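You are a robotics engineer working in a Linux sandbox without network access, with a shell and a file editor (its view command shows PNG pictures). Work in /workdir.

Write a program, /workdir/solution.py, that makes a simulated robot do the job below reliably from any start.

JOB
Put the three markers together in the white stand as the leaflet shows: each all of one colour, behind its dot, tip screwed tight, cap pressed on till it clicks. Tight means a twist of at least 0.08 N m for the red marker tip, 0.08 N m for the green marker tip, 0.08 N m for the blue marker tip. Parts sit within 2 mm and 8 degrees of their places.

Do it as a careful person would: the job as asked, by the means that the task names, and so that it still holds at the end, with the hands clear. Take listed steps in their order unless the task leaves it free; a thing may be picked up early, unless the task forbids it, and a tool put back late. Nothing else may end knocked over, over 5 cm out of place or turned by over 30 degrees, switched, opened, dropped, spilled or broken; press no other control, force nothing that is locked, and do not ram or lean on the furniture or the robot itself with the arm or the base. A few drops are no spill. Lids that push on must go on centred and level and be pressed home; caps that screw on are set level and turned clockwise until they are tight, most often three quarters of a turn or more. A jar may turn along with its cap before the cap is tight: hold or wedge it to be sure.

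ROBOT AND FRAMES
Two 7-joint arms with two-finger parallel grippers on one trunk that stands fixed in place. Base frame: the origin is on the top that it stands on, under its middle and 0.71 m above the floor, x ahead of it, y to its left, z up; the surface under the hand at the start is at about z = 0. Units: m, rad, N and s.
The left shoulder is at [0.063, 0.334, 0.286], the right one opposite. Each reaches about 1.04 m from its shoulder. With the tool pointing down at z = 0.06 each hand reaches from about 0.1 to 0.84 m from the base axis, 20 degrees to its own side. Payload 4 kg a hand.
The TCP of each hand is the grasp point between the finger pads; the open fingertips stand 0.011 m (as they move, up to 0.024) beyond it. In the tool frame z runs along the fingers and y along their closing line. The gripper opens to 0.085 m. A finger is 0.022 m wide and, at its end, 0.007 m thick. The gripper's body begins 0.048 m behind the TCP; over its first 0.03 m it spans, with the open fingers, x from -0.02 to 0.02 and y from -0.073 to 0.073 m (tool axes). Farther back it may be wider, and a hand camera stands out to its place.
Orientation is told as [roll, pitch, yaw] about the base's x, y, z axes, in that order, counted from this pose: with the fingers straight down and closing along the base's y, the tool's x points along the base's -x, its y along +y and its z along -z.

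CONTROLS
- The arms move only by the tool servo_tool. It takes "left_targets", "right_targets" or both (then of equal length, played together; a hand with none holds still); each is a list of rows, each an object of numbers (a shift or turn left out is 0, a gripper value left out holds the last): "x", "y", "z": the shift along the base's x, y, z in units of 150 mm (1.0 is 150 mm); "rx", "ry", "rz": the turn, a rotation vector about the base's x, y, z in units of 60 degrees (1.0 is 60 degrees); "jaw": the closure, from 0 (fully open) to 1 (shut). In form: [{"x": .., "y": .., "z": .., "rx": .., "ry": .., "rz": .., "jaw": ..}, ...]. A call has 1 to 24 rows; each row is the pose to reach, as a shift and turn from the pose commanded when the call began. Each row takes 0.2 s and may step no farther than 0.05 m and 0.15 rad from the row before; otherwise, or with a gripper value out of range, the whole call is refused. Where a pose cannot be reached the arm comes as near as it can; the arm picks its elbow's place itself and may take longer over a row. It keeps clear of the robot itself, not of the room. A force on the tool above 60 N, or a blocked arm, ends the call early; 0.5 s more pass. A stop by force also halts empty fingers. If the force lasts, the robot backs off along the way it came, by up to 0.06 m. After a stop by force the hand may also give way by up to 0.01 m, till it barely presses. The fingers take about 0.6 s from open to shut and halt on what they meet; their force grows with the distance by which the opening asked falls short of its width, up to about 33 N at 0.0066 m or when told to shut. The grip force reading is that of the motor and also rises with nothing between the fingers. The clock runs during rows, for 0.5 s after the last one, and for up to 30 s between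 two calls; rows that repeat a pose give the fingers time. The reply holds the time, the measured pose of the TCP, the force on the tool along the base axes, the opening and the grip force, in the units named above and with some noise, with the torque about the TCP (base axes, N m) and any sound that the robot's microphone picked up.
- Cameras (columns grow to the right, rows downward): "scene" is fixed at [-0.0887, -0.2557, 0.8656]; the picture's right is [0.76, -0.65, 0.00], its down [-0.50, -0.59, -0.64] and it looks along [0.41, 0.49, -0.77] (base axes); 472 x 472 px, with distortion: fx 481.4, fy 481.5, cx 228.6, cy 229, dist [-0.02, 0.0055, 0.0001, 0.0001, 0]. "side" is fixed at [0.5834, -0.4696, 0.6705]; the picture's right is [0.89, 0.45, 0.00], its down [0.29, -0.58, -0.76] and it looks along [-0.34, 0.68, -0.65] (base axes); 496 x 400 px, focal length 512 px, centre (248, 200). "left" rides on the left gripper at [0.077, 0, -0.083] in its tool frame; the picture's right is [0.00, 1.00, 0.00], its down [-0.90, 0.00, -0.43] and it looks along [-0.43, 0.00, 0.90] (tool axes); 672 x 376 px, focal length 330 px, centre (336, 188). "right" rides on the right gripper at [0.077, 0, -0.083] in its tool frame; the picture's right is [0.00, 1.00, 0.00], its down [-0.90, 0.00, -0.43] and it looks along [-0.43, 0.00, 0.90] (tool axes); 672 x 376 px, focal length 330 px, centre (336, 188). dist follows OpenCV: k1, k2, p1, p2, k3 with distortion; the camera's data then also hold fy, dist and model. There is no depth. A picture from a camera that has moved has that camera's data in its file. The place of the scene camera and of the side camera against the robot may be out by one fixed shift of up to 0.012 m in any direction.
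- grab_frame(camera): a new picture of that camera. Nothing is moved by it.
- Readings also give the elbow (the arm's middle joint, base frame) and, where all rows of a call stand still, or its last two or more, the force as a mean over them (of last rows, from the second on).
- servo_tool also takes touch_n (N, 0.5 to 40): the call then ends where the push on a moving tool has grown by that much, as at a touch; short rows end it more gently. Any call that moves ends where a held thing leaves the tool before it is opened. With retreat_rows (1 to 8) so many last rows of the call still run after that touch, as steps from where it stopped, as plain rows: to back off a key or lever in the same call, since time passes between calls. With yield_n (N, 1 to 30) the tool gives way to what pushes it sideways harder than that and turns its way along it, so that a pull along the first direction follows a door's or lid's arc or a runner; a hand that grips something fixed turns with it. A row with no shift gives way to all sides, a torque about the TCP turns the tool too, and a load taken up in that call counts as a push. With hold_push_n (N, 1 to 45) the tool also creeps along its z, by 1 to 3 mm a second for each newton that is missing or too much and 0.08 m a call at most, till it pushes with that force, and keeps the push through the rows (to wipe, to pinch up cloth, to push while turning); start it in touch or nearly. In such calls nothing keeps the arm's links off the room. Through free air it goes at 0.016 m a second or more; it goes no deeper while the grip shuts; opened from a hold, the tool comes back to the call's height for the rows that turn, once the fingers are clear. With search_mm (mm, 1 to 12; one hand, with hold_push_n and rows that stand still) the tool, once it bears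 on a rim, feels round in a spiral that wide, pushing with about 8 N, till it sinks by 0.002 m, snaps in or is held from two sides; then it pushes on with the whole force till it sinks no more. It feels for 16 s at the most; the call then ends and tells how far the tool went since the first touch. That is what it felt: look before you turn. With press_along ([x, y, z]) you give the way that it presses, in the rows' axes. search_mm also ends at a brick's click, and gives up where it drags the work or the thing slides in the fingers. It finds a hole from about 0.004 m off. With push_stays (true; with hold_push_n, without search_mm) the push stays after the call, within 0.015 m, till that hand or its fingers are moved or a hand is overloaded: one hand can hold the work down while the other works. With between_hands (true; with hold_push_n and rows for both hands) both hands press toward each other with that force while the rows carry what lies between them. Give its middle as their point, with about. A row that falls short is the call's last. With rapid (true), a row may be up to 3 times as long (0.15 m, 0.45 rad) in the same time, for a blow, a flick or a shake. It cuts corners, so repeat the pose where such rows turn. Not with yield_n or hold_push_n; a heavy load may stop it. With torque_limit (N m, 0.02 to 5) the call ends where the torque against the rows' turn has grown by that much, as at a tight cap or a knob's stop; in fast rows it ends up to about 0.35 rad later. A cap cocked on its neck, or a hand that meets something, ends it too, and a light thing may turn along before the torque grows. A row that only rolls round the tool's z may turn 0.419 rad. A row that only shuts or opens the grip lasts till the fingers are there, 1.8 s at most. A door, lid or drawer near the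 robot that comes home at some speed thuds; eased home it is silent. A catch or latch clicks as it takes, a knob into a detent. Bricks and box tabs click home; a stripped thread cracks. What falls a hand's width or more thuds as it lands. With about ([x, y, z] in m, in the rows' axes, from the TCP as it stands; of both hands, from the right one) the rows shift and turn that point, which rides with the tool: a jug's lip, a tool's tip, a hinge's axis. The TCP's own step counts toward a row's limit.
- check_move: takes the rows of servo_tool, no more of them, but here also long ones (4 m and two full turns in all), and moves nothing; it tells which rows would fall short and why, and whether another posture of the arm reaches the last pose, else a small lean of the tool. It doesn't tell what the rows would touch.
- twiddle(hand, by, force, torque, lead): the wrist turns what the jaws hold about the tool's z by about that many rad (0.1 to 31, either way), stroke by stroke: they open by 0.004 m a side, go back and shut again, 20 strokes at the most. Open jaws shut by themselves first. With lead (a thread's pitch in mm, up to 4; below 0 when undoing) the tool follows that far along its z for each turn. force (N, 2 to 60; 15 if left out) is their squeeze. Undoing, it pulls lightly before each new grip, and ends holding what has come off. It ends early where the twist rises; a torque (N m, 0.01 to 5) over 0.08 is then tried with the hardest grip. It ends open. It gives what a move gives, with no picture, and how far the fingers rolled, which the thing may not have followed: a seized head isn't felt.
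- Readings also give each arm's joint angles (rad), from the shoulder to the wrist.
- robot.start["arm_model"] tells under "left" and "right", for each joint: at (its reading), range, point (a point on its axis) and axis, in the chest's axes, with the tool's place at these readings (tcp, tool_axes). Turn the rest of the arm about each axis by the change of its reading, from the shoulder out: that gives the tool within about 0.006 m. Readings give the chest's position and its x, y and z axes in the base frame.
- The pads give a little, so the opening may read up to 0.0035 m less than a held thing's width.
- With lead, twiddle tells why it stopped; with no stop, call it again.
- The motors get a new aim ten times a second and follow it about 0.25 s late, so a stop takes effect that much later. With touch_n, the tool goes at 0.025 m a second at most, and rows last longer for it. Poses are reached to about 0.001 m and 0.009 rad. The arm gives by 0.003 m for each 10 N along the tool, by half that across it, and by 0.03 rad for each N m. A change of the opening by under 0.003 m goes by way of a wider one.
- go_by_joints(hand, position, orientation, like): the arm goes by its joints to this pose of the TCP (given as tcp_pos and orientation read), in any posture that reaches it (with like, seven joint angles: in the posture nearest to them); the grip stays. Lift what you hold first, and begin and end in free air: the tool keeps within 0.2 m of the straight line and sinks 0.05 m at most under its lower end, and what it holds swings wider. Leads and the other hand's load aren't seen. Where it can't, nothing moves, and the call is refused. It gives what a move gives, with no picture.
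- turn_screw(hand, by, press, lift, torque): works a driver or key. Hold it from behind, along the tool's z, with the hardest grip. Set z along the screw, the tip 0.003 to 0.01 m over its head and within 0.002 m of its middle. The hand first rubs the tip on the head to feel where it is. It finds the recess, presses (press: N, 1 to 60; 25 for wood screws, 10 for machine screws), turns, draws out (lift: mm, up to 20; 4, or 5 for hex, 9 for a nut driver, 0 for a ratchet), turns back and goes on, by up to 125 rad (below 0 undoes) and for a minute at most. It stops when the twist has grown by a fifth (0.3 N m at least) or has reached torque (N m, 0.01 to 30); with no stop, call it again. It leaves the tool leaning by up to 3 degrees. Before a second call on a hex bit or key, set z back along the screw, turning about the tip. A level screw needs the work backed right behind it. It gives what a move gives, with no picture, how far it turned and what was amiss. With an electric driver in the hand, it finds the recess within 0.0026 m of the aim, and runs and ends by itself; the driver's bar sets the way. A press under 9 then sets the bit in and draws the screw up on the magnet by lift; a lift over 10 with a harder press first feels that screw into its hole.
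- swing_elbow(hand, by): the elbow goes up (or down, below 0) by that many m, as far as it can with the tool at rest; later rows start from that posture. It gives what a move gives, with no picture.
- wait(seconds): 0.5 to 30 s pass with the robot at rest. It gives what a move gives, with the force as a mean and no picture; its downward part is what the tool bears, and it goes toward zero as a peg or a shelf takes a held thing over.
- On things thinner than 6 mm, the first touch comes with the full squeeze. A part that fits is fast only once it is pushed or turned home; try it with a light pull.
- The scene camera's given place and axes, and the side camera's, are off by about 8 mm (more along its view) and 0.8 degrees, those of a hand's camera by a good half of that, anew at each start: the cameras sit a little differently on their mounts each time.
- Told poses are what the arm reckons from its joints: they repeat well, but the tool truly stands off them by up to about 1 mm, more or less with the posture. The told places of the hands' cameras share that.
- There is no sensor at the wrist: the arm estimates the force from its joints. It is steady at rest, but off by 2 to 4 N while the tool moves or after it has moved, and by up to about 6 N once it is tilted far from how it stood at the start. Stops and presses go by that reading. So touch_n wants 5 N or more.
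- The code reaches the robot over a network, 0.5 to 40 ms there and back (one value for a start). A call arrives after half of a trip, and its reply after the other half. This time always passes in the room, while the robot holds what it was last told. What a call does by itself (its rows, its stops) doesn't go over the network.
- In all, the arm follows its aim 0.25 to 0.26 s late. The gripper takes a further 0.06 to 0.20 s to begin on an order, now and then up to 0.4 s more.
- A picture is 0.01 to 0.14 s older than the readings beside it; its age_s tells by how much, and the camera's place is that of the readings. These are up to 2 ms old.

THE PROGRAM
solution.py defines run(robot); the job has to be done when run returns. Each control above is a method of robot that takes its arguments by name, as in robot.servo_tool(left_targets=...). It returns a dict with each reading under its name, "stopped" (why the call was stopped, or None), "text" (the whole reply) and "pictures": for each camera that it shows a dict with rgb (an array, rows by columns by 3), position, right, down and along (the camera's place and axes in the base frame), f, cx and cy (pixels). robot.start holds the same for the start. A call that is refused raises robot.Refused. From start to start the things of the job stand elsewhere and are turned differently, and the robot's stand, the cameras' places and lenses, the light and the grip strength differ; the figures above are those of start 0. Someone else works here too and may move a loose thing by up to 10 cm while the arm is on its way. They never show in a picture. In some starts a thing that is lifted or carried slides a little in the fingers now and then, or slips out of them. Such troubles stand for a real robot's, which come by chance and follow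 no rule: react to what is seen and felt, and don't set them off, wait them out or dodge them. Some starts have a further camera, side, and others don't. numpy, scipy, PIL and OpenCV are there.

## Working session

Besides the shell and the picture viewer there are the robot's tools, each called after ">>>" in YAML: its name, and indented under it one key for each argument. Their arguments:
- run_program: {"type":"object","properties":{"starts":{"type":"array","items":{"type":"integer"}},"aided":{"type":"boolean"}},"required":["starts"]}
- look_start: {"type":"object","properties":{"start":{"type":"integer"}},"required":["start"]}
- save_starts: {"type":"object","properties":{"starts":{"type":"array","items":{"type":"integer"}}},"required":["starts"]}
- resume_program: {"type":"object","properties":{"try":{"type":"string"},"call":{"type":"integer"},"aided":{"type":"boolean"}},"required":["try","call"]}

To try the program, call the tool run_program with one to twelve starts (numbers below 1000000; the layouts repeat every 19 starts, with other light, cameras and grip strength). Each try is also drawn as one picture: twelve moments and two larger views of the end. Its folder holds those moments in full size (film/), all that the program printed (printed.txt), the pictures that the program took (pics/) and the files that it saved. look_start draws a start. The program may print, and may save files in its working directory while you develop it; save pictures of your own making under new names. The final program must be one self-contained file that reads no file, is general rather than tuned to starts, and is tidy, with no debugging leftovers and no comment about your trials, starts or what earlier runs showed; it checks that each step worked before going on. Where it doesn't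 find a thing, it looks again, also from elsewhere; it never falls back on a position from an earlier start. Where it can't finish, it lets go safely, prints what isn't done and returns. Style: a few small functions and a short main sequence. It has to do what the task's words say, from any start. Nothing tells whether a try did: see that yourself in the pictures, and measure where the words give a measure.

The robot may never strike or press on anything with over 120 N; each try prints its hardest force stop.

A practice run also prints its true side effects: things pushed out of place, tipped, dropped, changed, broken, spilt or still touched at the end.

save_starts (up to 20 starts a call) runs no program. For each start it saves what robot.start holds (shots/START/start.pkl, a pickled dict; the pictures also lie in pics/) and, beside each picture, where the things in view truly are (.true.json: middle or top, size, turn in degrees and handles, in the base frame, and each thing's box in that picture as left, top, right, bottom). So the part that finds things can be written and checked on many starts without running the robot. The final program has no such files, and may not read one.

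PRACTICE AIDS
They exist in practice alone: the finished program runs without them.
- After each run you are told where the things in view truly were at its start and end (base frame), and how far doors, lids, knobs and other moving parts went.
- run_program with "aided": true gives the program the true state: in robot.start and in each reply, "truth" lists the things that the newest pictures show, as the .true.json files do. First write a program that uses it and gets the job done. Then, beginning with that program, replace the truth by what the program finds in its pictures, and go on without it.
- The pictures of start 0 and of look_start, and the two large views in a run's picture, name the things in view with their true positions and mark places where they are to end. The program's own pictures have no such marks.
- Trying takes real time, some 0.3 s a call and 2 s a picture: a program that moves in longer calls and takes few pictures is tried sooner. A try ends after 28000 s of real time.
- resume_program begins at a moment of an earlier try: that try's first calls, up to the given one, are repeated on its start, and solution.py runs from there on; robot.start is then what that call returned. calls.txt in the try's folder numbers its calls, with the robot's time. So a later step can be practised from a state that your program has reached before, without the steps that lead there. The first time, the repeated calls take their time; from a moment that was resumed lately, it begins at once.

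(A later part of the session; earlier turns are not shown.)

```bash
cd /workdir; grep -v "^      \." runs/011_start0/log.txt | cut -c1-260 | sed -n '1,260p' | awk '!seen[$0]++' | head -200
```

```text
  survey (21.0s) 
    stand: at [298.5  59.7  29.2] tilt 0.0 yaw -0 | err [-0.5 -0.3  0.2] true tilt 0 yaw 0
    red barrel: at [503.3  67.   47.7] tilt 0.5 yaw -159 | err [ 0.3 -0.  -1.3] true tilt 0 yaw -156
    green barrel: at [203.6 233.4  48.8] tilt 0.8 yaw 34 | err [-0.4 -0.6 -0.2] true tilt 0 yaw 33
    blue barrel: at [497.5 -86.4  48.1] tilt 0.7 yaw -116 | err [ 0.5 -0.4 -0.9] true tilt 0 yaw -115
    red cartridge: at [377.2  91.8  48.6] tilt 0.3 yaw -5 | err [ 0.2 -0.2 -0.4] true tilt 0 yaw 0
    green cartridge: at [445.   91.9  50. ] tilt 1.0 yaw -21 | err [-0.  -0.1  1. ] true tilt 0 yaw 0
    blue cartridge: at [377.1  27.7  48.3] tilt 0.2 yaw -8 | err [ 0.1 -0.3 -0.7] true tilt 0 yaw 0
    red tip: at [366.1 -16.1  39.4] tilt 0.9 yaw 2 | err [ 0.1 -0.1 -0.6] true tilt 0 yaw 165
    green tip: at [225.1  27.7  37.4] tilt 0.8 yaw 3 | err [ 0.1 -0.3 -0.6] true tilt 0 yaw 0
    blue tip: at [235.7 152.7  39.4] tilt 0.7 yaw 8 | err [-0.3 -0.3 -0.6] true tilt 0 yaw 136
    red cap: at [235.9  81.8  36.8] tilt 0.3 yaw 6 | err [-0.1 -0.2 -0.2] true tilt 0 yaw 151
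    green cap: at [376.9 155.8  34.4] tilt 0.9 yaw 8 | err [-0.1 -0.2 -0.6] true tilt 0 yaw 0
    blue cap: at [224.7 -36.4  34.9] tilt 0.6 yaw -0 | err [-0.3 -0.4 -0.1] true tilt 0 yaw 0
  best_plan (0.1s) blue barrel try 0 cost 0.6 right final=True pick[ 0.4971 -0.0863  0.0844] roll 199 lean 1 gz 0.085 put[0.305  0.0017 0.1092] roll 291 lean 0 goaltilt 0
  approach (0.1s) True blue barrel: at [497.6 -86.2  47.9] tilt 0.0 yaw -115 | err [ 0.6 -0.2 -1.1] true tilt 0 yaw -115 lk 0.72
  see_load (0.0s) blue barrel: at [305.4   1.4 164.6] tilt 0.3 yaw 0 | err [-0.6 -0.6  0.6] true tilt 0 yaw 0 lk 0.91/80 in tool [-0.5 -0.7 83.6] axis [ 0.004  0.003 -1.   ]
  see_seat (0.0s) True stand: at [298.9  59.3  29. ] tilt 0.0 yaw -0 | err [-0.1 -0.7  0. ] true tilt 0 yaw 0 lk 0.88/69
  put (0.1s) blue barrel released
  best_plan (0.1s) green barrel try 0 cost 1.3 right final=True pick[0.2031 0.2336 0.0851] roll 258 lean 1 gz 0.085 put[0.3054 0.0593 0.109 ] roll 241 lean 0 goaltilt 0
  approach (0.1s) True green barrel: at [204.1 234.   48.6] tilt 0.0 yaw 34 | err [ 0.1 -0.  -0.4] true tilt 0 yaw 33 lk 0.78
  see_load (0.0s) green barrel: at [305.4  58.6 160.9] tilt 0.1 yaw -13 | err [ 0.4 -0.4 -0.1] true tilt 0 yaw -13 lk 0.83/94 in tool [-0.3  0.5 84.5] axis [-0.001 -0.004 -1.   ]
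  see_seat (0.0s) True stand: at [299.2  59.5  29. ] tilt 0.1 yaw -0 | err [ 0.2 -0.5  0. ] true tilt 0 yaw 0 lk 0.83/67
  put (0.1s) green barrel released
  best_plan (0.0s) red barrel try 0 cost 2.3 right final=True pick[0.503  0.0668 0.084 ] roll 99 lean 1 gz 0.085 put[0.3058 0.1175 0.109 ] roll 238 lean 0 goaltilt 0
  approach (0.1s) True red barrel: at [503.7  66.3  47.6] tilt 0.0 yaw -154 | err [ 0.7 -0.7 -1.4] true tilt 0 yaw -156 lk 0.79
  see_load (0.0s) red barrel: at [305.8 116.2 161.8] tilt 0.6 yaw -1 | err [-0.2  0.2 -0.2] true tilt 1 yaw -2 lk 0.91/99 in tool [-1.4 -0.5 84.1] axis [-0.001  0.006 -1.   ]
  see_seat (0.0s) True stand: at [298.9  59.3  29. ] tilt 0.1 yaw -0 | err [-0.1 -0.7 -0. ] true tilt 0 yaw 0 lk 0.90/58
  put (0.1s) red barrel released
  seen_at_seat (0.2s) True red barrel: at [305.6 117.4  70.9] tilt 0.2 yaw -1 | err [ 0.6 -0.6 -2.1] true tilt 0 yaw -1 lk 0.92/67 off [-0.1 -0.2 -1.4]
  seen_at_seat (0.2s) True green barrel: at [306.3  58.2  70.7] tilt 2.2 yaw -16 | err [ 1.3 -1.8 -2.3] true tilt 0 yaw 0 lk 0.77/61 off [ 1.3 -3.2 -1.5]
  seen_at_seat (0.2s) True blue barrel: at [305.3   1.7  71.5] tilt 0.6 yaw -2 | err [ 0.3 -0.3 -1.5] true tilt 0 yaw -1 lk 0.70/69 off [-0.9 -0.1 -0.7]
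  notice_changes (0.0s) []
  inspect (0.7s) done: 3
  best_plan (0.2s) blue cartridge try 0 cost 0.4 right final=True pick[0.3769 0.0276 0.0993] roll 288 lean 0 gz 0.095 put[0.3058 0.0019 0.1386] roll 291 lean 0 goaltilt 0
  approach (0.1s) False blue cartridge: at [377.1  27.7  48.3] tilt 0.2 yaw -8 LOST | err [ 0.1 -0.3 -0.7] true tilt 0 yaw 0 lk 0.28
  notice_changes (0.0s) ['blue cartridge']
  seen_at_seat (0.0s) False blue cartridge: at [377.1  27.7  48.3] tilt 0.2 yaw -8 LOST | err [ 0.1 -0.3 -0.7] true tilt 0 yaw 0 lk 0.75/21 off [ 71.4  25.9 -39.1]
  notice_changes (0.1s) ['blue cartridge']
  find_again (2.0s) blue cartridge: at [377.3  27.7  49. ] tilt 0.4 yaw -6 | err [ 0.3 -0.3  0. ] true tilt 0 yaw 0
  best_plan (0.2s) blue cartridge try 1 cost 0.2 right final=True pick[0.377  0.0277 0.1   ] roll 305 lean 0 gz 0.095 put[0.3058 0.0019 0.1384] roll 291 lean 0 goaltilt 0
  approach (0.0s) False blue cartridge: at [377.3  27.7  49. ] tilt 0.4 yaw -6 LOST | err [ 0.3 -0.3  0. ] true tilt 0 yaw 0 lk 0.32
  seen_at_seat (0.0s) False blue cartridge: at [377.3  27.7  49. ] tilt 0.4 yaw -6 LOST | err [ 0.3 -0.3  0. ] true tilt 0 yaw 0 lk 0.78/21 off [ 71.9  25.7 -38.4]
  find_again (2.0s) blue cartridge: at [377.3  27.5  48.7] tilt 0.1 yaw 10 | err [ 0.3 -0.5 -0.3] true tilt 0 yaw 0
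  best_plan (0.2s) blue cartridge try 2 cost 0.2 right final=True pick[0.3773 0.0277 0.0997] roll 291 lean 0 gz 0.095 put[0.3058 0.002  0.1384] roll 306 lean 0 goaltilt 0
  approach (0.1s) False blue cartridge: at [377.3  27.5  48.7] tilt 0.1 yaw 10 LOST | err [ 0.3 -0.5 -0.3] true tilt 0 yaw 0 lk 0.29
  seen_at_seat (0.0s) False blue cartridge: at [377.3  27.5  48.7] tilt 0.1 yaw 10 LOST | err [ 0.3 -0.5 -0.3] true tilt 0 yaw 0 lk 0.77/21 off [ 71.6  25.7 -38.9]
  find_again (2.2s) blue cartridge: at [377.   27.4  47.8] tilt 0.5 yaw 2 | err [ 0.  -0.6 -1.2] true tilt 0 yaw 0
  best_plan (0.2s) blue cartridge try 3 cost 0.4 right final=True pick[0.3774 0.0273 0.0988] roll 298 lean 0 gz 0.095 put[0.3058 0.0018 0.1387] roll 291 lean 0 goaltilt 0
  approach (0.0s) False blue cartridge: at [377.   27.4  47.8] tilt 0.5 yaw 2 LOST | err [ 0.  -0.6 -1.2] true tilt 0 yaw 0 lk 0.29
  seen_at_seat (0.0s) False blue cartridge: at [377.   27.4  47.8] tilt 0.5 yaw 2 LOST | err [ 0.  -0.6 -1.2] true tilt 0 yaw 0 lk 0.74/22 off [ 70.8  25.6 -39.7]
  find_again (2.0s) blue cartridge: at [377.1  27.5  49.2] tilt 0.1 yaw 10 | err [ 0.1 -0.5  0.2] true tilt 0 yaw 0
  best_plan (0.2s) blue cartridge try 4 cost 0.3 right final=True pick[0.377  0.0274 0.1002] roll 276 lean 0 gz 0.095 put[0.3059 0.002  0.1385] roll 276 lean 0 goaltilt 0
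  approach (0.1s) False blue cartridge: at [377.1  27.5  49.2] tilt 0.1 yaw 10 LOST | err [ 0.1 -0.5  0.2] true tilt 0 yaw 0 lk 0.27
  seen_at_seat (0.0s) False blue cartridge: at [377.1  27.5  49.2] tilt 0.1 yaw 10 LOST | err [ 0.1 -0.5  0.2] true tilt 0 yaw 0 lk 0.73/22 off [ 71.3  25.7 -38.3]
  notice_changes (0.2s) ['blue cartridge']
  find_again (2.3s) blue cartridge: at [377.2  27.5  49.4] tilt 0.1 yaw -25 | err [ 0.2 -0.5  0.4] true tilt 0 yaw 0
  best_plan (0.2s) red cartridge try 0 cost 0.5 right final=True pick[0.3771 0.0917 0.0996] roll 301 lean 0 gz 0.095 put[0.3058 0.1175 0.1385] roll 298 lean 0 goaltilt 0
  approach (0.1s) False red cartridge: at [377.2  91.8  48.6] tilt 0.3 yaw -5 LOST | err [ 0.2 -0.2 -0.4] true tilt 0 yaw 0 lk 0.28
  notice_changes (0.1s) ['red cartridge']
  seen_at_seat (0.0s) False red cartridge: at [377.2  91.8  48.6] tilt 0.3 yaw -5 LOST | err [ 0.2 -0.2 -0.4] true tilt 0 yaw 0 lk 0.92/29 off [ 71.6 -25.4 -38.8]
  notice_changes (0.2s) ['red cartridge']
  find_again (2.6s) red cartridge: at [377.2  91.5  48.2] tilt 0.2 yaw -20 | err [ 0.2 -0.5 -0.8] true tilt 0 yaw 0
  best_plan (0.2s) blue cartridge try 5 cost 0.2 right final=True pick[0.3771 0.0276 0.1004] roll 301 lean 0 gz 0.095 put[0.3058 0.0018 0.1384] roll 291 lean 0 goaltilt 0
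  approach (0.1s) False blue cartridge: at [377.2  27.5  49.4] tilt 0.1 yaw -25 LOST | err [ 0.2 -0.5  0.4] true tilt 0 yaw 0 lk 0.30
  seen_at_seat (0.0s) False blue cartridge: at [377.2  27.5  49.4] tilt 0.1 yaw -25 LOST | err [ 0.2 -0.5  0.4] true tilt 0 yaw 0 lk 0.74/22 off [ 71.5  25.6 -38.3]
  find_again (3.2s) blue cartridge: at [376.8  27.5  47.8] tilt 0.4 yaw 23 | err [-0.2 -0.5 -1.2] true tilt 0 yaw 0
  best_plan (0.2s) blue cartridge try 6 cost 0.4 right final=True pick[0.3772 0.0274 0.0988] roll 289 lean 0 gz 0.095 put[0.3058 0.0019 0.1387] roll 261 lean 0 goaltilt 0
  approach (0.1s) False blue cartridge: at [376.8  27.5  47.8] tilt 0.4 yaw 23 LOST | err [-0.2 -0.5 -1.2] true tilt 0 yaw 0 lk 0.26
  seen_at_seat (0.0s) False blue cartridge: at [376.8  27.5  47.8] tilt 0.4 yaw 23 LOST | err [-0.2 -0.5 -1.2] true tilt 0 yaw 0 lk 0.73/21 off [ 70.8  25.7 -39.7]
  find_again (3.2s) blue cartridge: at [377.2  27.6  49.2] tilt 0.2 yaw 2 | err [ 0.2 -0.4  0.2] true tilt 0 yaw 0
  best_plan (0.3s) red cartridge try 1 cost 0.6 right final=True pick[0.3771 0.0916 0.0992] roll 302 lean 0 gz 0.095 put[0.3057 0.1174 0.1385] roll 283 lean 0 goaltilt 0
  approach (0.1s) False red cartridge: at [377.2  91.5  48.2] tilt 0.2 yaw -20 LOST | err [ 0.2 -0.5 -0.8] true tilt 0 yaw 0 lk 0.32
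  find_again (1.6s) red cartridge: at [377.6  90.8  49. ] tilt 0.8 yaw 12 | err [ 0.6 -1.2  0. ] true tilt 0 yaw 0
  best_plan (0.3s) blue cartridge try 7 cost 0.8 right final=True pick[0.377  0.0276 0.1002] roll 208 lean 0 gz 0.095 put[0.3057 0.0018 0.1385] roll 291 lean 0 goaltilt 0
  approach (0.1s) False blue cartridge: at [377.2  27.6  49.2] tilt 0.2 yaw 2 LOST | err [ 0.2 -0.4  0.2] true tilt 0 yaw 0 lk 0.20
  seen_at_seat (0.0s) False blue cartridge: at [377.2  27.6  49.2] tilt 0.2 yaw 2 LOST | err [ 0.2 -0.4  0.2] true tilt 0 yaw 0 lk 0.78/21 off [ 71.4  25.6 -38.4]
  find_again (3.3s) blue cartridge: at [376.6  27.5  50.4] tilt 0.7 yaw 0 | err [-0.4 -0.5  1.4] true tilt 0 yaw 0
  best_plan (0.2s) blue cartridge try 8 cost 0.6 right final=True pick[0.3761 0.0273 0.1014] roll 281 lean 1 gz 0.095 put[0.3059 0.002  0.1386] roll 306 lean 0 goaltilt 0
  approach (0.1s) True blue cartridge: at [377.2  28.   50.2] tilt 0.0 yaw 0 | err [ 0.2 -0.   1.2] true tilt 0 yaw 0 lk 0.36
  see_load (0.0s) blue cartridge: at [305.    1.8 236. ] tilt 0.9 yaw 30 | err [-1.  -0.2  3. ] true tilt 0 yaw 30 lk 0.75/55 in tool [ 0.4 -0.3 93.3] axis [ 0.013 -0.001 -1.   ]
  see_seat (0.1s) True stand: at [299.3  59.8  28.6] tilt 0.2 yaw -0 | err [ 0.3 -0.2 -0.4] true tilt 0 yaw 0 lk 0.97/51 ; blue barrel: at [305.3   1.8  71.6] tilt 0.5 yaw -2 | err [ 0.3 -0.2 -1.4] true tilt 0 yaw -1 lk 0.82/28
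  put (0.1s) blue cartridge released
  best_plan (0.1s) red cartridge try 2 cost 0.7 right final=True pick[0.3775 0.0915 0.1   ] roll 273 lean 1 gz 0.095 put[0.3058 0.1177 0.1386] roll 298 lean 0 goaltilt 0
  approach (0.1s) False red cartridge: at [377.6  90.8  49. ] tilt 0.8 yaw 12 LOST | err [ 0.6 -1.2  0. ] true tilt 0 yaw 0 lk 0.34
  notice_changes (0.0s) ['red cartridge']
  find_again (0.4s) red cartridge: at [377.4  91.7  48.8] tilt 0.3 yaw 21 | err [ 0.4 -0.3 -0.2] true tilt 0 yaw 0
  best_plan (0.1s) red cartridge try 3 cost 0.8 right final=True pick[0.3773 0.0914 0.0998] roll 283 lean 0 gz 0.095 put[0.3058 0.1177 0.1386] roll 283 lean 0 goaltilt 0
  approach (0.1s) True red cartridge: at [377.6  91.6  48.6] tilt 0.0 yaw 22 | err [ 0.6 -0.4 -0.4] true tilt 0 yaw 0 lk 0.49
  see_load (0.0s) red cartridge: at [305.1 116.8 232.7] tilt 1.0 yaw 30 | err [ 1.1 -0.2 -2.3] true tilt 1 yaw 8 lk 0.76/58 in tool [ 0.5 -1.1 96.9] axis [-0.012  0.008 -1.   ]
  see_seat (0.1s) True stand: at [299.5  59.5  28.6] tilt 0.3 yaw -0 | err [ 0.5 -0.5 -0.4] true tilt 0 yaw 0 lk 0.95/50 ; red barrel: at [305.8 117.5  70.9] tilt 0.1 yaw -2 | err [ 0.8 -0.5 -2.1] true tilt 0 yaw -1 lk 0.94/25
  put (0.1s) red cartridge released
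  best_plan (0.1s) green cartridge try 0 cost 0.7 right final=True pick[0.4442 0.0916 0.101 ] roll 291 lean 1 gz 0.095 put[0.3057 0.0599 0.1386] roll 287 lean 0 goaltilt 0
  approach (0.1s) False green cartridge: at [445.   91.9  50. ] tilt 1.0 yaw -21 LOST | err [-0.  -0.1  1. ] true tilt 0 yaw 0 lk 0.33
  notice_changes (0.0s) ['green cartridge']
  find_again (0.4s) green cartridge: at [444.5  91.2  49.1] tilt 0.3 yaw 52 | err [-0.5 -0.8  0.1] true tilt 0 yaw 0
  best_plan (0.1s) green cartridge try 1 cost 0.5 left final=True pick[0.4443 0.0913 0.1001] roll 84 lean 0 gz 0.095 put[0.3057 0.0599 0.1386] roll 63 lean 0 goaltilt 0
  approach (0.1s) True green cartridge: at [444.2  91.5  49. ] tilt 0.0 yaw 52 | err [-0.8 -0.5  0. ] true tilt 0 yaw 0 lk 0.50
  see_load (0.0s) green cartridge: at [306.9  59.9 232.8] tilt 0.0 yaw 15 | err [-0.1 -0.1 -1.2] true tilt 0 yaw -36 lk 0.83/56 in tool [-0.7 -0.1 95.9] axis [-0.002  0.002 -1.   ]
  see_seat (0.1s) True stand: at [298.4  59.9  28.6] tilt 0.3 yaw 0 | err [-0.6 -0.1 -0.4] true tilt 0 yaw 0 lk 0.96/53 ; green barrel: at [305.4  58.3  70.8] tilt 2.2 yaw -16 | err [ 0.4 -1.7 -2.2] true tilt 0 yaw 0 lk 0.83/26
  put (0.1s) green cartridge released
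  seen_at_seat (0.0s) True red cartridge: at [304.1 117.7  87.6] tilt 0.1 yaw 30 | err [-0.9 -0.3 -0.4] true tilt 0 yaw 9 lk 0.00/0 off [ 0.1 -0.1 -0.1]
  seen_at_seat (0.0s) True green cartridge: at [304.2  59.8  87.6] tilt 0.1 yaw 15 | err [-0.8 -0.2 -0.4] true tilt 0 yaw -42 lk 0.00/0 off [ 0.1 -0.1 -0. ]
  seen_at_seat (0.0s) True blue cartridge: at [304.3   1.8  87.7] tilt 0.1 yaw 30 | err [-0.7 -0.2 -0.3] true tilt 0 yaw 33 lk 0.00/0 off [ 0.1 -0.1  0. ]
  inspect (0.2s) done: 6
  best_plan (0.2s) red tip try 0 cost 2.6 left final=True pick[ 0.366  -0.016   0.0436] roll 81 lean 1 gz 0.029 put[0.3041 0.1177 0.1401] roll 87 lean 0 goaltilt 0
  approach (0.1s) True red tip: at [366.2 -16.   39.1] tilt 0.0 yaw 2 | err [ 0.2  0.  -0.9] true tilt 0 yaw 165 lk 0.82
  see_load (0.0s) red tip: at [304.3 116.8 227.7] tilt 0.6 yaw 15 | err [ 0.3 -0.2 -0.3] true tilt 0 yaw 179 lk 0.97/76 in tool [ 1.3 -0.  28. ] axis [-0.013 -0.007 -1.   ]
  see_seat (0.1s) True stand: at [298.3  59.7  28.6] tilt 0.3 yaw -0 | err [-0.7 -0.3 -0.4] true tilt 0 yaw 0 lk 0.92/48 ; red barrel: at [304.8 118.   70.9] tilt 0.1 yaw -2 | err [-0.2 -0.  -2.1] true tilt 0 yaw -1 lk 0.74/22
  put (0.1s) red tip released
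  tighten (0.2s) ok
  best_plan (0.1s) green tip try 0 cost 2.5 left final=True pick[0.225  0.0277 0.0416] roll 96 lean 1 gz 0.029 put[0.3045 0.0599 0.1402] roll 109 lean 0 goaltilt 0
  approach (0.1s) True green tip: at [224.4  27.6  37.4] tilt 0.0 yaw 2 | err [-0.6 -0.4 -0.6] true tilt 0 yaw 0 lk 0.85
  see_load (0.0s) green tip: at [304.1  59.3 228.4] tilt 0.5 yaw 30 | err [ 0.1  0.3 -0.6] true tilt 1 yaw 27 lk 0.93/79 in tool [-0.3  0.2 27.8] axis [-0.008  0.003 -1.   ]
  see_seat (0.1s) True stand: at [298.2  59.8  28.7] tilt 0.3 yaw 0 | err [-0.8 -0.2 -0.3] true tilt 0 yaw 0 lk 0.94/60 ; green barrel: at [305.4  58.5  70.9] tilt 2.3 yaw -16 | err [ 0.4 -1.5 -2.1] true tilt 0 yaw -1 lk 0.63/22
  put (0.1s) green tip released
  tighten (0.1s) ok
  best_plan (0.1s) blue tip try 0 cost 3.5 right final=True pick[0.2358 0.1527 0.0436] roll 298 lean 1 gz 0.029 put[0.3046 0.0021 0.1403] roll 261 lean 0 goaltilt 0
  approach (0.1s) True blue tip: at [236.6 152.8  39.3] tilt 0.0 yaw 7 | err [ 0.6 -0.2 -0.7] true tilt 0 yaw 136 lk 0.82
  see_load (0.0s) blue tip: at [303.6   2.7 226.3] tilt 0.5 yaw -45 | err [ 0.6 -0.3  0.3] true tilt 1 yaw 84 lk 0.88/78 in tool [ 0.7  0.1 28.1] axis [-0.006 -0.005 -1.   ]
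  see_seat (0.1s) True stand: at [299.2  59.3  28.5] tilt 0.4 yaw 0 | err [ 0.2 -0.7 -0.5] true tilt 0 yaw 0 lk 0.96/58 ; blue barrel: at [305.3   1.4  71.6] tilt 0.4 yaw -1 | err [ 0.3 -0.6 -1.4] true tilt 0 yaw 0 lk 0.53/23
  put (0.1s) blue tip released
  seen_at_seat (0.0s) True red tip: at [305.3 117.5 133.7] tilt 2.2 yaw 15 | err [ 0.3 -0.5 -2.3] true tilt 0 yaw -1 lk 0.87/76 off [-1.  -0.1 -2.1]
  seen_at_seat (0.0s) True green tip: at [304.6  59.9 135. ] tilt 2.2 yaw 30 | err [-0.4 -0.1 -1. ] true tilt 0 yaw -153 lk 0.78/64 off [-1.5  1.  -0.9]
  seen_at_seat (0.0s) True blue tip: at [305.5   1.2 135.4] tilt 0.2 yaw -44 | err [ 0.5 -0.8 -0.6] true tilt 0 yaw -95 lk 0.86/68 off [ 0.2 -0.1 -0.5]
  inspect (0.3s) done: 9
  best_plan (0.2s) blue cap try 0 cost 0.9 right final=True pick[ 0.2247 -0.0362  0.0499] roll 283 lean 1 gz 0.036 put[0.3053 0.0014 0.1636] roll 261 lean 0 goaltilt 0
  approach (0.1s) True blue cap: at [225.1 -36.5  35.1] tilt 0.0 yaw 2 | err [ 0.1 -0.5  0.1] true tilt 0 yaw 0 lk 0.47
  see_load (0.0s) blue cap: at [305.1   1.8 256.2] tilt 1.6 yaw -30 | err [ 0.1 -0.2  1.2] true tilt 1 yaw -30 lk 0.97/28 in tool [ 0.3  0.2 32. ] axis [ 0.029 -0.002 -1.   ]
  see_seat (0.1s) True stand: at [299.4  59.4  28.4] tilt 0.4 yaw 0 | err [ 0.4 -0.6 -0.6] true tilt 0 yaw 0 lk 0.96/55 ; blue barrel: at [305.3   1.6  71.4] tilt 0.3 yaw -2 | err [ 0.3 -0.4 -1.6] true tilt 0 yaw 1 lk 0.17/6
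  put (0.1s) blue cap released
  best_plan (0.1s) green cap try 0 cost 1.4 right final=True pick[0.3772 0.1559 0.0494] roll 191 lean 1 gz 0.036 put[0.3056 0.0597 0.1635] roll 242 lean 0 goaltilt 0
  approach (0.1s) True green cap: at [377.7 156.   35.5] tilt 0.0 yaw 7 | err [0.7 0.  0.5] true tilt 0 yaw 0 lk 0.51
  see_load (0.0s) green cap: at [306.3  60.4 253. ] tilt 0.9 yaw 60 | err [0.3 0.4 1. ] true tilt 0 yaw 46 lk 0.98/31 in tool [ 0.   0.4 35. ] axis [ 0.016  0.004 -1.   ]
  see_seat (0.1s) True stand: at [299.6  59.4  28.5] tilt 0.5 yaw -0 | err [ 0.6 -0.6 -0.5] true tilt 0 yaw 0 lk 0.95/54 ; green barrel: at [306.7  58.3  70.7] tilt 2.2 yaw -16 | err [ 1.7 -1.7 -2.3] true tilt 0 yaw -1 lk 0.18/5
  put (0.1s) green cap released
  best_plan (0.1s) red cap try 0 cost 3.3 right final=True pick[0.2358 0.0818 0.0518] roll 313 lean 0 gz 0.036 put[0.3057 0.1176 0.1635] roll 238 lean 0 goaltilt 0
  approach (0.1s) True red cap: at [236.4  81.7  36.7] tilt 0.0 yaw 6 | err [ 0.4 -0.3 -0.3] true tilt 0 yaw 151 lk 0.53
  see_load (0.0s) red cap: at [306.1 118.  252.9] tilt 0.9 yaw -75 | err [ 0.1 -0.   0.9] true tilt 0 yaw 71 lk 0.91/31 in tool [-0.3 -0.1 34.3] axis [ 0.017  0.002 -1.   ]
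  see_seat (0.1s) True stand: at [299.2  58.7  28.5] tilt 0.6 yaw 0 | err [ 0.2 -1.3 -0.5] true tilt 0 yaw 0 lk 0.95/49 ; red barrel: at [305.4 116.7  70.9] tilt 0.2 yaw -1 | err [ 0.4 -1.3 -2.1] true tilt 0 yaw -1 lk 0.83/7
  put (0.1s) red cap released
  seen_at_seat (0.0s) True red cap: at [305.  117.5 148.8] tilt 0.4 yaw -76 | err [ 0.  -0.5 -0.2] true tilt 0 yaw 71 lk 0.94/33 off [-0.1 -0.1 -0.1]
  seen_at_seat (0.0s) False green cap: at [305.2  60.  148.9] tilt 0.0 yaw 60 LOST | err [ 0.2  0.  -0.1] true tilt 0 yaw 46 lk 0.87/29 off [-0. -0.  0.]
  seen_at_seat (0.0s) False green tip: at [304.4  60.4 135.3] tilt 2.2 yaw 30 LOST | err [-0.6  0.4 -0.7] true tilt 0 yaw -152 lk 0.24/66 off [-1.4  1.  -0.9]
  seen_at_seat (0.0s) False green cartridge: at [305.4  60.1  87.9] tilt 0.3 yaw 15 LOST | err [ 0.4 -0.9 -0.1] true tilt 0 yaw -41 lk 0.00/0 off [0.3 0.1 0. ]
  seen_at_seat (0.1s) False green barrel: at [306.2  58.4  71. ] tilt 2.2 yaw -16 LOST | err [ 1.2 -1.6 -2. ] true tilt 0 yaw 0 lk 0.33/62 off [ 1.8 -2.8 -1.4]
  seen_at_seat (0.0s) True blue cap: at [305.4   1.6 148.9] tilt 0.8 yaw -31 | err [ 0.4 -0.4 -0.1] true tilt 0 yaw -30 lk 0.81/36 off [ 0.5 -0.4  0. ]
  notice_changes (0.0s) ['green barrel', 'green cartridge', 'green tip', 'green cap']
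  inspect (0.3s) done: 8
  seen_at_seat (0.1s) False green barrel: at [306.2  58.4  71. ] tilt 2.2 yaw -16 LOST | err [ 1.2 -1.6 -2. ] true tilt 0 yaw 0 lk 0.28/61 off [ 1.5 -2.7 -1.3]
  !! find_again the green barrel was not found
  recover (0.0s) ok
  seen_at_seat (0.1s) False green barrel: at [306.2  58.4  71. ] tilt 2.2 yaw -16 LOST | err [ 1.2 -1.6 -2. ] true tilt 0 yaw 0 lk 0.31/61 off [ 1.7 -2.7 -1.4]
  seen_at_seat (0.1s) False green barrel: at [306.2  58.4  71. ] tilt 2.2 yaw -16 LOST | err [ 1.2 -1.6 -2. ] true tilt 0 yaw 0 lk 0.30/64 off [ 1.8 -2.7 -1.4]
  seen_at_seat (0.0s) True red cap: at [305.4 117.3 149.1] tilt 0.3 yaw -76 | err [ 0.4 -0.7  0.1] true tilt 0 yaw 71 lk 0.92/32 off [ 0.1 -0.2  0.1]
  seen_at_seat (0.0s) True blue cap: at [305.5   1.7 149.1] tilt 0.1 yaw -31 | err [ 0.5 -0.3  0.1] true tilt 0 yaw -30 lk 0.92/34 off [ 0.1 -0.1  0.2]
  inspect (0.2s) done: 8
```

```bash
cd /workdir; grep -v "^      \." runs/011_start9/log.txt | cut -c1-230 | awk '!seen[$0]++' | grep -v "cartridge" | head -130
```

```text
  survey (64.3s) 
    stand: at [301.7 -38.5  29.8] tilt 0.0 yaw -179 | err [ 1.7 -0.5  0.8] true tilt 0 yaw -179
    red barrel: at [519.5  63.8  48. ] tilt 0.2 yaw -161 | err [ 1.5 -0.2 -1. ] true tilt 0 yaw -163
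    green barrel: at [333.8 169.5  46.6] tilt 1.5 yaw -39 | err [ 0.8  1.5 -2.4] true tilt 0 yaw -111
    blue barrel: at [445.  233.3  12.4] tilt 90.7 yaw -111 | err [-1.   1.3 -0.6] true tilt 90 yaw 88
    red tip: at [ 379.6 -116.2   36. ] tilt 1.1 yaw -1 | err [-0.4  0.8 -2. ] true tilt 0 yaw 0
    green tip: at [209.4 -67.4  38.7] tilt 2.5 yaw 0 | err [-0.6 -0.4 -1.3] true tilt 0 yaw -88
    blue tip: at [227.8  74.3  38.2] tilt 1.0 yaw 10 | err [ 0.8 -0.7  0.2] true tilt 0 yaw 0
    red cap: at [226.9  11.3  34.6] tilt 1.6 yaw 1 | err [-0.1  0.3 -0.4] true tilt 0 yaw 0
    green cap: at [379.8  75.1  35.7] tilt 1.4 yaw 17 | err [0.8 0.1 0.7] true tilt 0 yaw 0
    blue cap: at [ 227.3 -116.6   34.5] tilt 1.7 yaw 3 | err [-0.7  0.4 -0.5] true tilt 0 yaw 0
  best_plan (0.6s) blue barrel try 0 cost 14.6 left final=False pick[0.4462 0.2664 0.0275] roll 247 lean 46 gz 0.082 put[0.5372 0.4115 0.0816] roll 257 lean 45 goaltilt 0
  approach (0.1s) True blue barrel: at [444.4 232.6  13. ] tilt 89.9 yaw 2 | err [-1.6  0.6 -0. ] true tilt 90 yaw 88 lk 0.87
  see_load (0.0s) blue barrel: at [543.7 424.2 134.7] tilt 0.3 yaw 62 | err [-1.3  0.2  0.7] true tilt 0 yaw 62 lk 0.96/48 in tool [-46.6  -0.8  68.6] axis [ 0.704  0.002 -0.71 ]
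  put (0.1s) blue barrel released
  best_plan (0.1s) red barrel try 0 cost 0.3 left final=True pick[0.5196 0.0637 0.0843] roll 245 lean 0 gz 0.085 put[ 0.2964 -0.0967  0.1098] roll 258 lean 0 goaltilt 0
  approach (0.1s) True red barrel: at [517.1  64.8  47.5] tilt 0.0 yaw -166 | err [-0.9  0.8 -1.5] true tilt 0 yaw -163 lk 0.83
  see_load (0.0s) red barrel: at [296.3 -96.1 162. ] tilt 0.1 yaw -180 | err [-0.7  0.9  0. ] true tilt 0 yaw -178 lk 0.93/84 in tool [-0.1 -0.5 86.5] axis [-0.003 -0.    -1.   ]
  see_seat (0.0s) True stand: at [299.  -37.   29.5] tilt 0.0 yaw -179 | err [-1.   1.   0.5] true tilt 0 yaw -179 lk 0.87/72
  put (0.1s) red barrel released
  best_plan (0.1s) blue barrel try 1 cost 1.3 left final=True pick[0.545  0.425  0.0858] roll 65 lean 0 gz 0.085 put[0.291  0.0208 0.1095] roll 250 lean 0 goaltilt 0
  approach (0.1s) True blue barrel: at [544.8 424.9  49.2] tilt 0.0 yaw 59 | err [-1.2 -0.1  0.2] true tilt 0 yaw 60 lk 0.92
  !! put the left hand did not get there: stopped in row 11 (left hand): the held thing left the tool; the commanded pose is now the measured one
  recover (0.0s) ok
  notice_changes (0.1s) ['blue barrel']
  find_again (1.1s) blue barrel: at [387.3 376.9  13.5] tilt 89.8 yaw 39 | err [-1.7  0.9  0.5] true tilt 90 yaw 113
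  best_plan (0.0s) green barrel try 0 cost 1.9 left final=True pick[0.3329 0.1695 0.0829] roll 293 lean 2 gz 0.085 put[ 0.2925 -0.0372  0.1095] roll 179 lean 0 goaltilt 0
  approach (0.1s) False green barrel: at [332.1 168.4  46.7] tilt 0.0 yaw -108 | err [-0.9  0.4 -2.3] true tilt 0 yaw -111 lk 0.76
  best_plan (0.0s) green barrel try 1 cost 1.6 left final=True pick[0.3321 0.1684 0.0831] roll 223 lean 0 gz 0.085 put[ 0.2925 -0.0372  0.1095] roll 179 lean 0 goaltilt 0
  approach (0.1s) True green barrel: at [332.  169.   47.6] tilt 0.0 yaw -110 | err [-1.   1.  -1.4] true tilt 0 yaw -111 lk 0.85
  see_load (0.0s) green barrel: at [291.  -36.7 164.9] tilt 1.0 yaw 173 | err [-1.   0.3 -0.1] true tilt 1 yaw 172 lk 0.90/98 in tool [-1.5  1.  83.7] axis [ 0.01  -0.006 -1.   ]
  see_seat (0.0s) True stand: at [298.9 -37.1  29.4] tilt 0.1 yaw -179 | err [-1.1  0.9  0.4] true tilt 0 yaw -179 lk 0.84/69
  put (0.1s) green barrel released
  best_plan (0.6s) blue barrel try 2 cost 15.7 left final=False pick[0.3738 0.4091 0.0313] roll 62 lean 45 gz 0.084 put[0.4488 0.3397 0.0837] roll 140 lean 45 goaltilt 0
  approach (0.1s) True blue barrel: at [386.9 375.9  11.7] tilt 90.9 yaw -97 | err [-2.1 -0.1 -1.3] true tilt 90 yaw 113 lk 0.96
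  see_load (0.0s) blue barrel: at [440.1 354.2 133.5] tilt 1.1 yaw 117 | err [-0.9  1.2 -0.5] true tilt 1 yaw 119 lk 0.75/135 in tool [48.4 -0.6 72.7] axis [-0.715  0.014 -0.699]
  best_plan (0.0s) blue barrel try 3 cost 1.3 left final=True pick[0.44  0.355 0.085] roll 161 lean 0 gz 0.085 put[0.291  0.0207 0.1094] roll 280 lean 0 goaltilt 0
  approach (0.1s) True blue barrel: at [440.2 355.   48.7] tilt 0.0 yaw 119 | err [-0.8  0.  -0.3] true tilt 0 yaw 121 lk 0.83
  see_load (0.0s) blue barrel: at [292.3  22.2 162.7] tilt 0.5 yaw -179 | err [-0.7  1.2 -0.3] true tilt 1 yaw -177 lk 0.91/97 in tool [ 0.7 -0.5 85. ] axis [-0.004 -0.    -1.   ]
  see_seat (0.0s) True stand: at [299.1 -36.8  29.2] tilt 0.1 yaw -179 | err [-0.9  1.2  0.2] true tilt 0 yaw -179 lk 0.90/63
  seen_at_seat (0.2s) True red barrel: at [293.7 -94.8  70.8] tilt 0.6 yaw 180 | err [-1.3  1.2 -2.2] true tilt 0 yaw -178 lk 0.85/69 off [ 0.3  0.8 -1.5]
  seen_at_seat (0.2s) True green barrel: at [292.  -37.9  71.1] tilt 2.0 yaw -149 | err [-2.   0.1 -1.9] true tilt 0 yaw -180 lk 0.75/66 off [-1.2 -2.4 -1.1]
  seen_at_seat (0.2s) True blue barrel: at [290.8  20.   70.8] tilt 1.3 yaw -179 | err [-1.2  0.  -2.2] true tilt 0 yaw -177 lk 0.85/69 off [-0.8 -1.9 -1.4]
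  notice_changes (0.0s) []
  inspect (0.6s) done: 3
  see_seat (0.1s) True stand: at [300.4 -39.5  29.2] tilt 0.3 yaw -179 | err [ 0.4 -1.5  0.2] true tilt 0 yaw -179 lk 0.94/54 ; green barrel: at [293.9 -40.6  71.7] tilt 2.1 yaw -149 | err [-0.1 -2.6 -1.3] true tilt 0 yaw -180 lk 
  see_seat (0.1s) True stand: at [300.2 -39.6  29.2] tilt 0.3 yaw -179 | err [ 0.2 -1.6  0.2] true tilt 0 yaw -179 lk 0.94/54 ; red barrel: at [295.  -97.5  71.4] tilt 0.6 yaw 179 | err [-0.  -1.5 -1.6] true tilt 0 yaw -178 lk 0.7
  seen_at_seat (0.2s) True blue barrel: at [290.7  19.5  70.6] tilt 2.1 yaw -179 | err [-1.3 -0.5 -2.4] true tilt 0 yaw -177 lk 0.86/69 off [-1.5 -2.8 -2. ]
  inspect (0.3s) done: 5
  best_plan (0.1s) green tip try 0 cost 2.0 left final=True pick[ 0.2095 -0.0675  0.0429] roll 204 lean 2 gz 0.029 put[ 0.2935 -0.0368  0.1406] roll 194 lean 0 goaltilt 0
  approach (0.1s) True green tip: at [208.3 -66.1  38.7] tilt 0.0 yaw -0 | err [-1.7  0.9 -1.3] true tilt 0 yaw -88 lk 0.79
  see_load (0.0s) green tip: at [294.5 -37.9 228.7] tilt 0.6 yaw 1 | err [-0.5  1.1 -0.3] true tilt 0 yaw -87 lk 0.93/83 in tool [ 1.1  0.2 26.9] axis [-0.011 -0.002 -1.   ]
  see_seat (0.1s) True stand: at [298.8 -36.8  29. ] tilt 0.3 yaw -179 | err [-1.2  1.2 -0. ] true tilt 0 yaw -179 lk 0.86/62 ; green barrel: at [292.3 -38.3  71.5] tilt 1.9 yaw -149 | err [-1.7 -0.3 -1.5] true tilt 0 yaw -179 lk 
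  put (0.1s) green tip released
  tighten (0.2s) ok
  best_plan (0.1s) red tip try 0 cost 3.4 left final=True pick[ 0.3796 -0.1162  0.0402] roll 204 lean 1 gz 0.029 put[ 0.2939 -0.0955  0.1405] roll 183 lean 0 goaltilt 0
  approach (0.1s) True red tip: at [ 378.4 -115.6   36.1] tilt 0.0 yaw -1 | err [-1.6  1.4 -1.9] true tilt 0 yaw 0 lk 0.90
  see_load (0.0s) red tip: at [293.4 -95.6 227.9] tilt 1.2 yaw -28 | err [-1.6  1.4 -1.1] true tilt 1 yaw -27 lk 0.94/86 in tool [ 0.4  0.4 27.5] axis [-0.019 -0.    -1.   ]
  see_seat (0.0s) True stand: at [299.  -36.7  28.9] tilt 0.3 yaw -179 | err [-1.   1.3 -0.1] true tilt 0 yaw -179 lk 0.93/54 ; red barrel: at [294.  -94.8  71. ] tilt 0.9 yaw 180 | err [-1.   1.2 -2. ] true tilt 0 yaw -178 lk 0.8
  put (0.1s) red tip released
  tighten (0.1s) ok
  seen_at_seat (0.0s) True red tip: at [293.7 -95.  133.9] tilt 1.6 yaw -29 | err [-1.3  1.  -2.1] true tilt 0 yaw 152 lk 0.82/67 off [ 0.5  1.  -2.2]
  seen_at_seat (0.0s) True green tip: at [292.5 -36.9 133.2] tilt 3.2 yaw 1 | err [-0.5  1.1 -2.8] true tilt 0 yaw 94 lk 0.84/71 off [ 0.3  0.6 -2.9]
  seen_at_seat (0.1s) True blue barrel: at [291.1  19.7  71. ] tilt 1.8 yaw -179 | err [-0.9 -0.3 -2. ] true tilt 0 yaw -177 lk 0.84/64 off [-0.7 -3.  -1.4]
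  inspect (0.3s) done: 6
  tighten (0.0s) ok
  seen_at_seat (0.0s) True red tip: at [293.5 -95.3 131.9] tilt 4.7 yaw -29 | err [-1.5  0.7 -4.1] true tilt 0 yaw 152 lk 0.83/72 off [ 0.9  1.8 -4. ]
  seen_at_seat (0.0s) True green tip: at [293.  -37.1 134. ] tilt 2.7 yaw 0 | err [-1.   0.9 -2. ] true tilt 0 yaw 93 lk 0.83/68 off [ 0.6  0.5 -2. ]
  seen_at_seat (0.1s) True blue barrel: at [290.8  19.2  70.9] tilt 2.7 yaw -180 | err [-1.2 -0.8 -2.1] true tilt 0 yaw -177 lk 0.80/66 off [-1.5 -3.9 -1.3]
  seen_at_seat (0.1s) False red barrel: at [293.6 -94.9  70.5] tilt 0.9 yaw 179 LOST | err [-1.4  1.1 -2.5] true tilt 0 yaw -179 lk 0.59/23 off [ 0.3  0.9 -1.6]
  seen_at_seat (0.0s) True green tip: at [292.8 -37.1 133.2] tilt 3.2 yaw 1 | err [-1.2  0.9 -2.8] true tilt 0 yaw 93 lk 0.80/66 off [ 0.6  0.6 -2.5]
  seen_at_seat (0.1s) True blue barrel: at [291.1  19.7  71. ] tilt 1.8 yaw -180 | err [-0.9 -0.3 -2. ] true tilt 0 yaw -177 lk 0.83/66 off [-0.9 -2.8 -1.2]
  inspect (0.4s) done: 3
  seen_at_seat (0.1s) False red barrel: at [293.6 -94.9  70.5] tilt 0.9 yaw 179 LOST | err [-1.4  1.1 -2.5] true tilt 0 yaw -179 lk 0.63/23 off [ 0.1  0.8 -1.6]
  find_again (5.9s) red barrel: at [296.  -96.4  71.8] tilt 1.9 yaw -169 | err [ 1.  -0.4 -1.2] true tilt 0 yaw -179
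  seen_at_seat (0.1s) False red barrel: at [295.6 -96.6  72.6] tilt 0.0 yaw -169 LOST | err [ 0.6 -0.6 -0.4] true tilt 0 yaw -179 lk 0.57/24 off [ 0. -0.  0.]
  seen_at_seat (0.1s) False green barrel: at [294.3 -39.9  71.4] tilt 2.0 yaw -149 LOST | err [ 0.3 -1.9 -1.6] true tilt 0 yaw -179 lk 0.30/21 off [-1.2 -2.6 -1.1]
  seen_at_seat (0.1s) True blue barrel: at [293.1  19.2  72.5] tilt 0.4 yaw -176 | err [ 1.1 -0.8 -0.5] true tilt 0 yaw -177 lk 0.80/75 off [-0.6 -0.  -0.1]
  inspect (0.5s) done: 1
  seen_at_seat (0.1s) False red barrel: at [295.6 -96.6  72.6] tilt 0.0 yaw -169 LOST | err [ 0.6 -0.6 -0.4] true tilt 0 yaw -179 lk 0.53/18 off [ 0.2  0.2 -0.1]
  find_again (21.3s) red barrel: at [296.7 -96.3  58.4] tilt 0.7 yaw -150 | err [  1.7  -0.3 -14.6] true tilt 0 yaw -179
  best_plan (1.4s) red barrel try 2 cost 19.6 right final=False pick[ 0.3056 -0.1024  0.0769] roll 125 lean 29 gz 0.067 put[ 0.545  -0.391   0.0671] roll 113 lean 30 goaltilt 0
  approach (0.1s) False red barrel: at [296.7 -96.3  58.4] tilt 0.7 yaw -150 LOST | err [  1.7  -0.3 -14.6] true tilt 0 yaw -179 lk 0.26
  seen_at_seat (0.2s) False red barrel: at [296.7 -96.3  58.4] tilt 0.7 yaw -150 LOST | err [  1.7  -0.3 -14.6] true tilt 0 yaw -179 lk 0.18/28 off [  1.8   0.4 -14.4]
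  !! find_again the red barrel was not found
  seen_at_seat (0.1s) False red barrel: at [296.7 -96.3  58.4] tilt 0.7 yaw -150 LOST | err [  1.7  -0.3 -14.6] true tilt 0 yaw -179 lk 0.19/29 off [  1.6   0.5 -14.4]
  find_again (17.7s) red barrel: at [295.7 -96.5  72.9] tilt 1.2 yaw 100 | err [ 0.7 -0.5 -0.1] true tilt 0 yaw -179
  seen_at_seat (0.2s) False red barrel: at [295.5 -97.   72.8] tilt 0.0 yaw 100 LOST | err [ 0.5 -1.  -0.2] true tilt 0 yaw -179 lk 0.51/22 off [-0. -0.  0.]
  seen_at_seat (0.1s) False green barrel: at [294.3 -39.   72.7] tilt 0.0 yaw -173 LOST | err [ 0.3 -1.  -0.3] true tilt 0 yaw -179 lk 0.42/24 off [-0. -0.  0.]
  seen_at_seat (0.1s) True blue barrel: at [293.3  18.9  72.6] tilt 0.2 yaw -176 | err [ 1.3 -1.1 -0.4] true tilt 0 yaw -177 lk 0.83/72 off [ 0.1  0.  -0.1]
  inspect (0.6s) done: 1
  seen_at_seat (0.1s) False red barrel: at [295.5 -97.   72.8] tilt 0.0 yaw 100 LOST | err [ 0.5 -1.  -0.2] true tilt 0 yaw -179 lk 0.50/23 off [-0.1 -0.1 -0. ]
  find_again (13.2s) red barrel: at [296.  -96.2  72.1] tilt 1.5 yaw -168 | err [ 1.  -0.2 -0.9] true tilt 0 yaw -179
  seen_at_seat (0.1s) False red barrel: at [295.6 -96.9  73. ] tilt 0.0 yaw -168 LOST | err [ 0.6 -0.9 -0. ] true tilt 0 yaw -179 lk 0.57/18 off [ 0. -0.  0.]
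  seen_at_seat (0.1s) False green barrel: at [294.3 -38.9  73. ] tilt 0.0 yaw -173 LOST | err [ 0.3 -0.9 -0. ] true tilt 0 yaw -179 lk 0.31/22 off [ 0. -0.  0.]
  seen_at_seat (0.1s) True blue barrel: at [293.1  19.1  72.9] tilt 0.3 yaw -176 | err [ 1.1 -0.9 -0.1] true tilt 0 yaw -177 lk 0.77/70 off [-0.1  0.3 -0.1]
  seen_at_seat (0.1s) False red barrel: at [295.6 -96.9  73. ] tilt 0.0 yaw -168 LOST | err [ 0.6 -0.9 -0. ] true tilt 0 yaw -179 lk 0.51/18 off [ 0.1 -0.   0. ]
  find_again (12.8s) red barrel: at [295.3 -96.5  71.7] tilt 1.0 yaw -174 | err [ 0.3 -0.5 -1.3] true tilt 0 yaw -179
  seen_at_seat (0.1s) False red barrel: at [295.5 -96.9  73.1] tilt 0.0 yaw -174 LOST | err [ 0.5 -0.9  0.1] true tilt 0 yaw -179 lk 0.62/35 off [ 0. -0.  0.]
  seen_at_seat (0.1s) False green barrel: at [294.3 -38.9  73.1] tilt 0.0 yaw 135 LOST | err [ 0.3 -0.9  0.1] true tilt 0 yaw -179 lk 0.16/39 off [ 0. -0.  0.]
  seen_at_seat (0.1s) True blue barrel: at [293.1  19.   73. ] tilt 0.3 yaw -177 | err [ 1.1 -1.   0. ] true tilt 0 yaw -177 lk 0.79/77 off [-0.3  0.1 -0. ]
  seen_at_seat (0.1s) False green barrel: at [294.3 -38.9  73.1] tilt 0.0 yaw 135 LOST | err [ 0.3 -0.9  0.1] true tilt 0 yaw -179 lk 0.19/36 off [-0.   0.2  0.1]
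  find_again (16.3s) green barrel: at [294.8 -38.8  57.5] tilt 0.3 yaw -166 | err [  0.8  -0.8 -15.5] true tilt 0 yaw -179
  best_plan (1.7s) green barrel try 5 cost 21.8 right final=False pick[ 0.2913 -0.0336  0.1042] roll 233 lean 30 gz 0.095 put[ 0.4083 -0.3044  0.0953] roll 219 lean 30 goaltilt 0
  approach (0.1s) True green barrel: at [295.1 -39.4  57.6] tilt 0.0 yaw -167 | err [  1.1  -1.4 -15.4] true tilt 0 yaw -179 lk 0.41
  see_load (0.0s) green barrel: at [ 405.9 -309.7  151.5] tilt 1.5 yaw 118 | err [ 0.9 -1.7  0.5] true tilt 0 yaw 118 lk 0.64/158 in tool [35.7  0.6 70.3] axis [-0.523  0.007 -0.852]
  best_plan (1.1s) green barrel try 6 cost 9.5 right final=False pick[ 0.405 -0.31   0.086] roll 231 lean 0 gz 0.085 put[ 0.545 -0.38   0.085] roll 215 lean 0 goaltilt 0
  approach (0.1s) False green barrel: at [ 402.2 -315.2   49.8] tilt 6.7 yaw 131 | err [-2.8 -5.2  0.8] true tilt 0 yaw 131 lk 0.66
  best_plan (1.3s) green barrel try 7 cost 10.2 right final=False pick[ 0.3994 -0.3184  0.0859] roll 208 lean 7 gz 0.085 put[ 0.545 -0.38   0.085] roll 245 lean 0 goaltilt 0
  approach (0.1s) True green barrel: at [ 401.9 -313.3   49.9] tilt 5.2 yaw 130 | err [-3.1 -3.3  0.9] true tilt 0 yaw 131 lk 0.59
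  see_load (0.1s) green barrel: at [ 546.9 -378.2  133.3] tilt 3.2 yaw 165 | err [-0.1 -2.2  1.3] true tilt 5 yaw 165 lk 0.57/90 in tool [-0.6  1.4 86.7] axis [ 0.051 -0.01  -0.999]
  best_plan (1.3s) green barrel try 8 cost 8.9 right final=False pick[ 0.545  -0.38    0.0871] roll 140 lean 0 gz 0.085 put[ 0.545 -0.38   0.085] roll 155 lean 0 goaltilt 0
  approach (0.1s) True green barrel: at [ 545.1 -382.3   50.5] tilt 0.0 yaw 166 | err [ 1.1 -1.3  1.5] true tilt 0 yaw 165 lk 0.60
  see_load (0.1s) green barrel: at [ 545.4 -380.1  132.5] tilt 1.3 yaw 179 | err [ 1.4 -1.1  1.5] true tilt 1 yaw 179 lk 0.56/105 in tool [-0.7 -0.1 86.7] axis [ 0.018 -0.    -1.   ]
  put (0.2s) green barrel released
  seen_at_seat (0.2s) True blue barrel: at [293.3  18.7  72.7] tilt 0.1 yaw -176 | err [ 1.3 -1.3 -0.3] true tilt 0 yaw -177 lk 0.85/70 off [ 0.2 -0.4 -0.2]
  inspect (0.4s) done: 1
```

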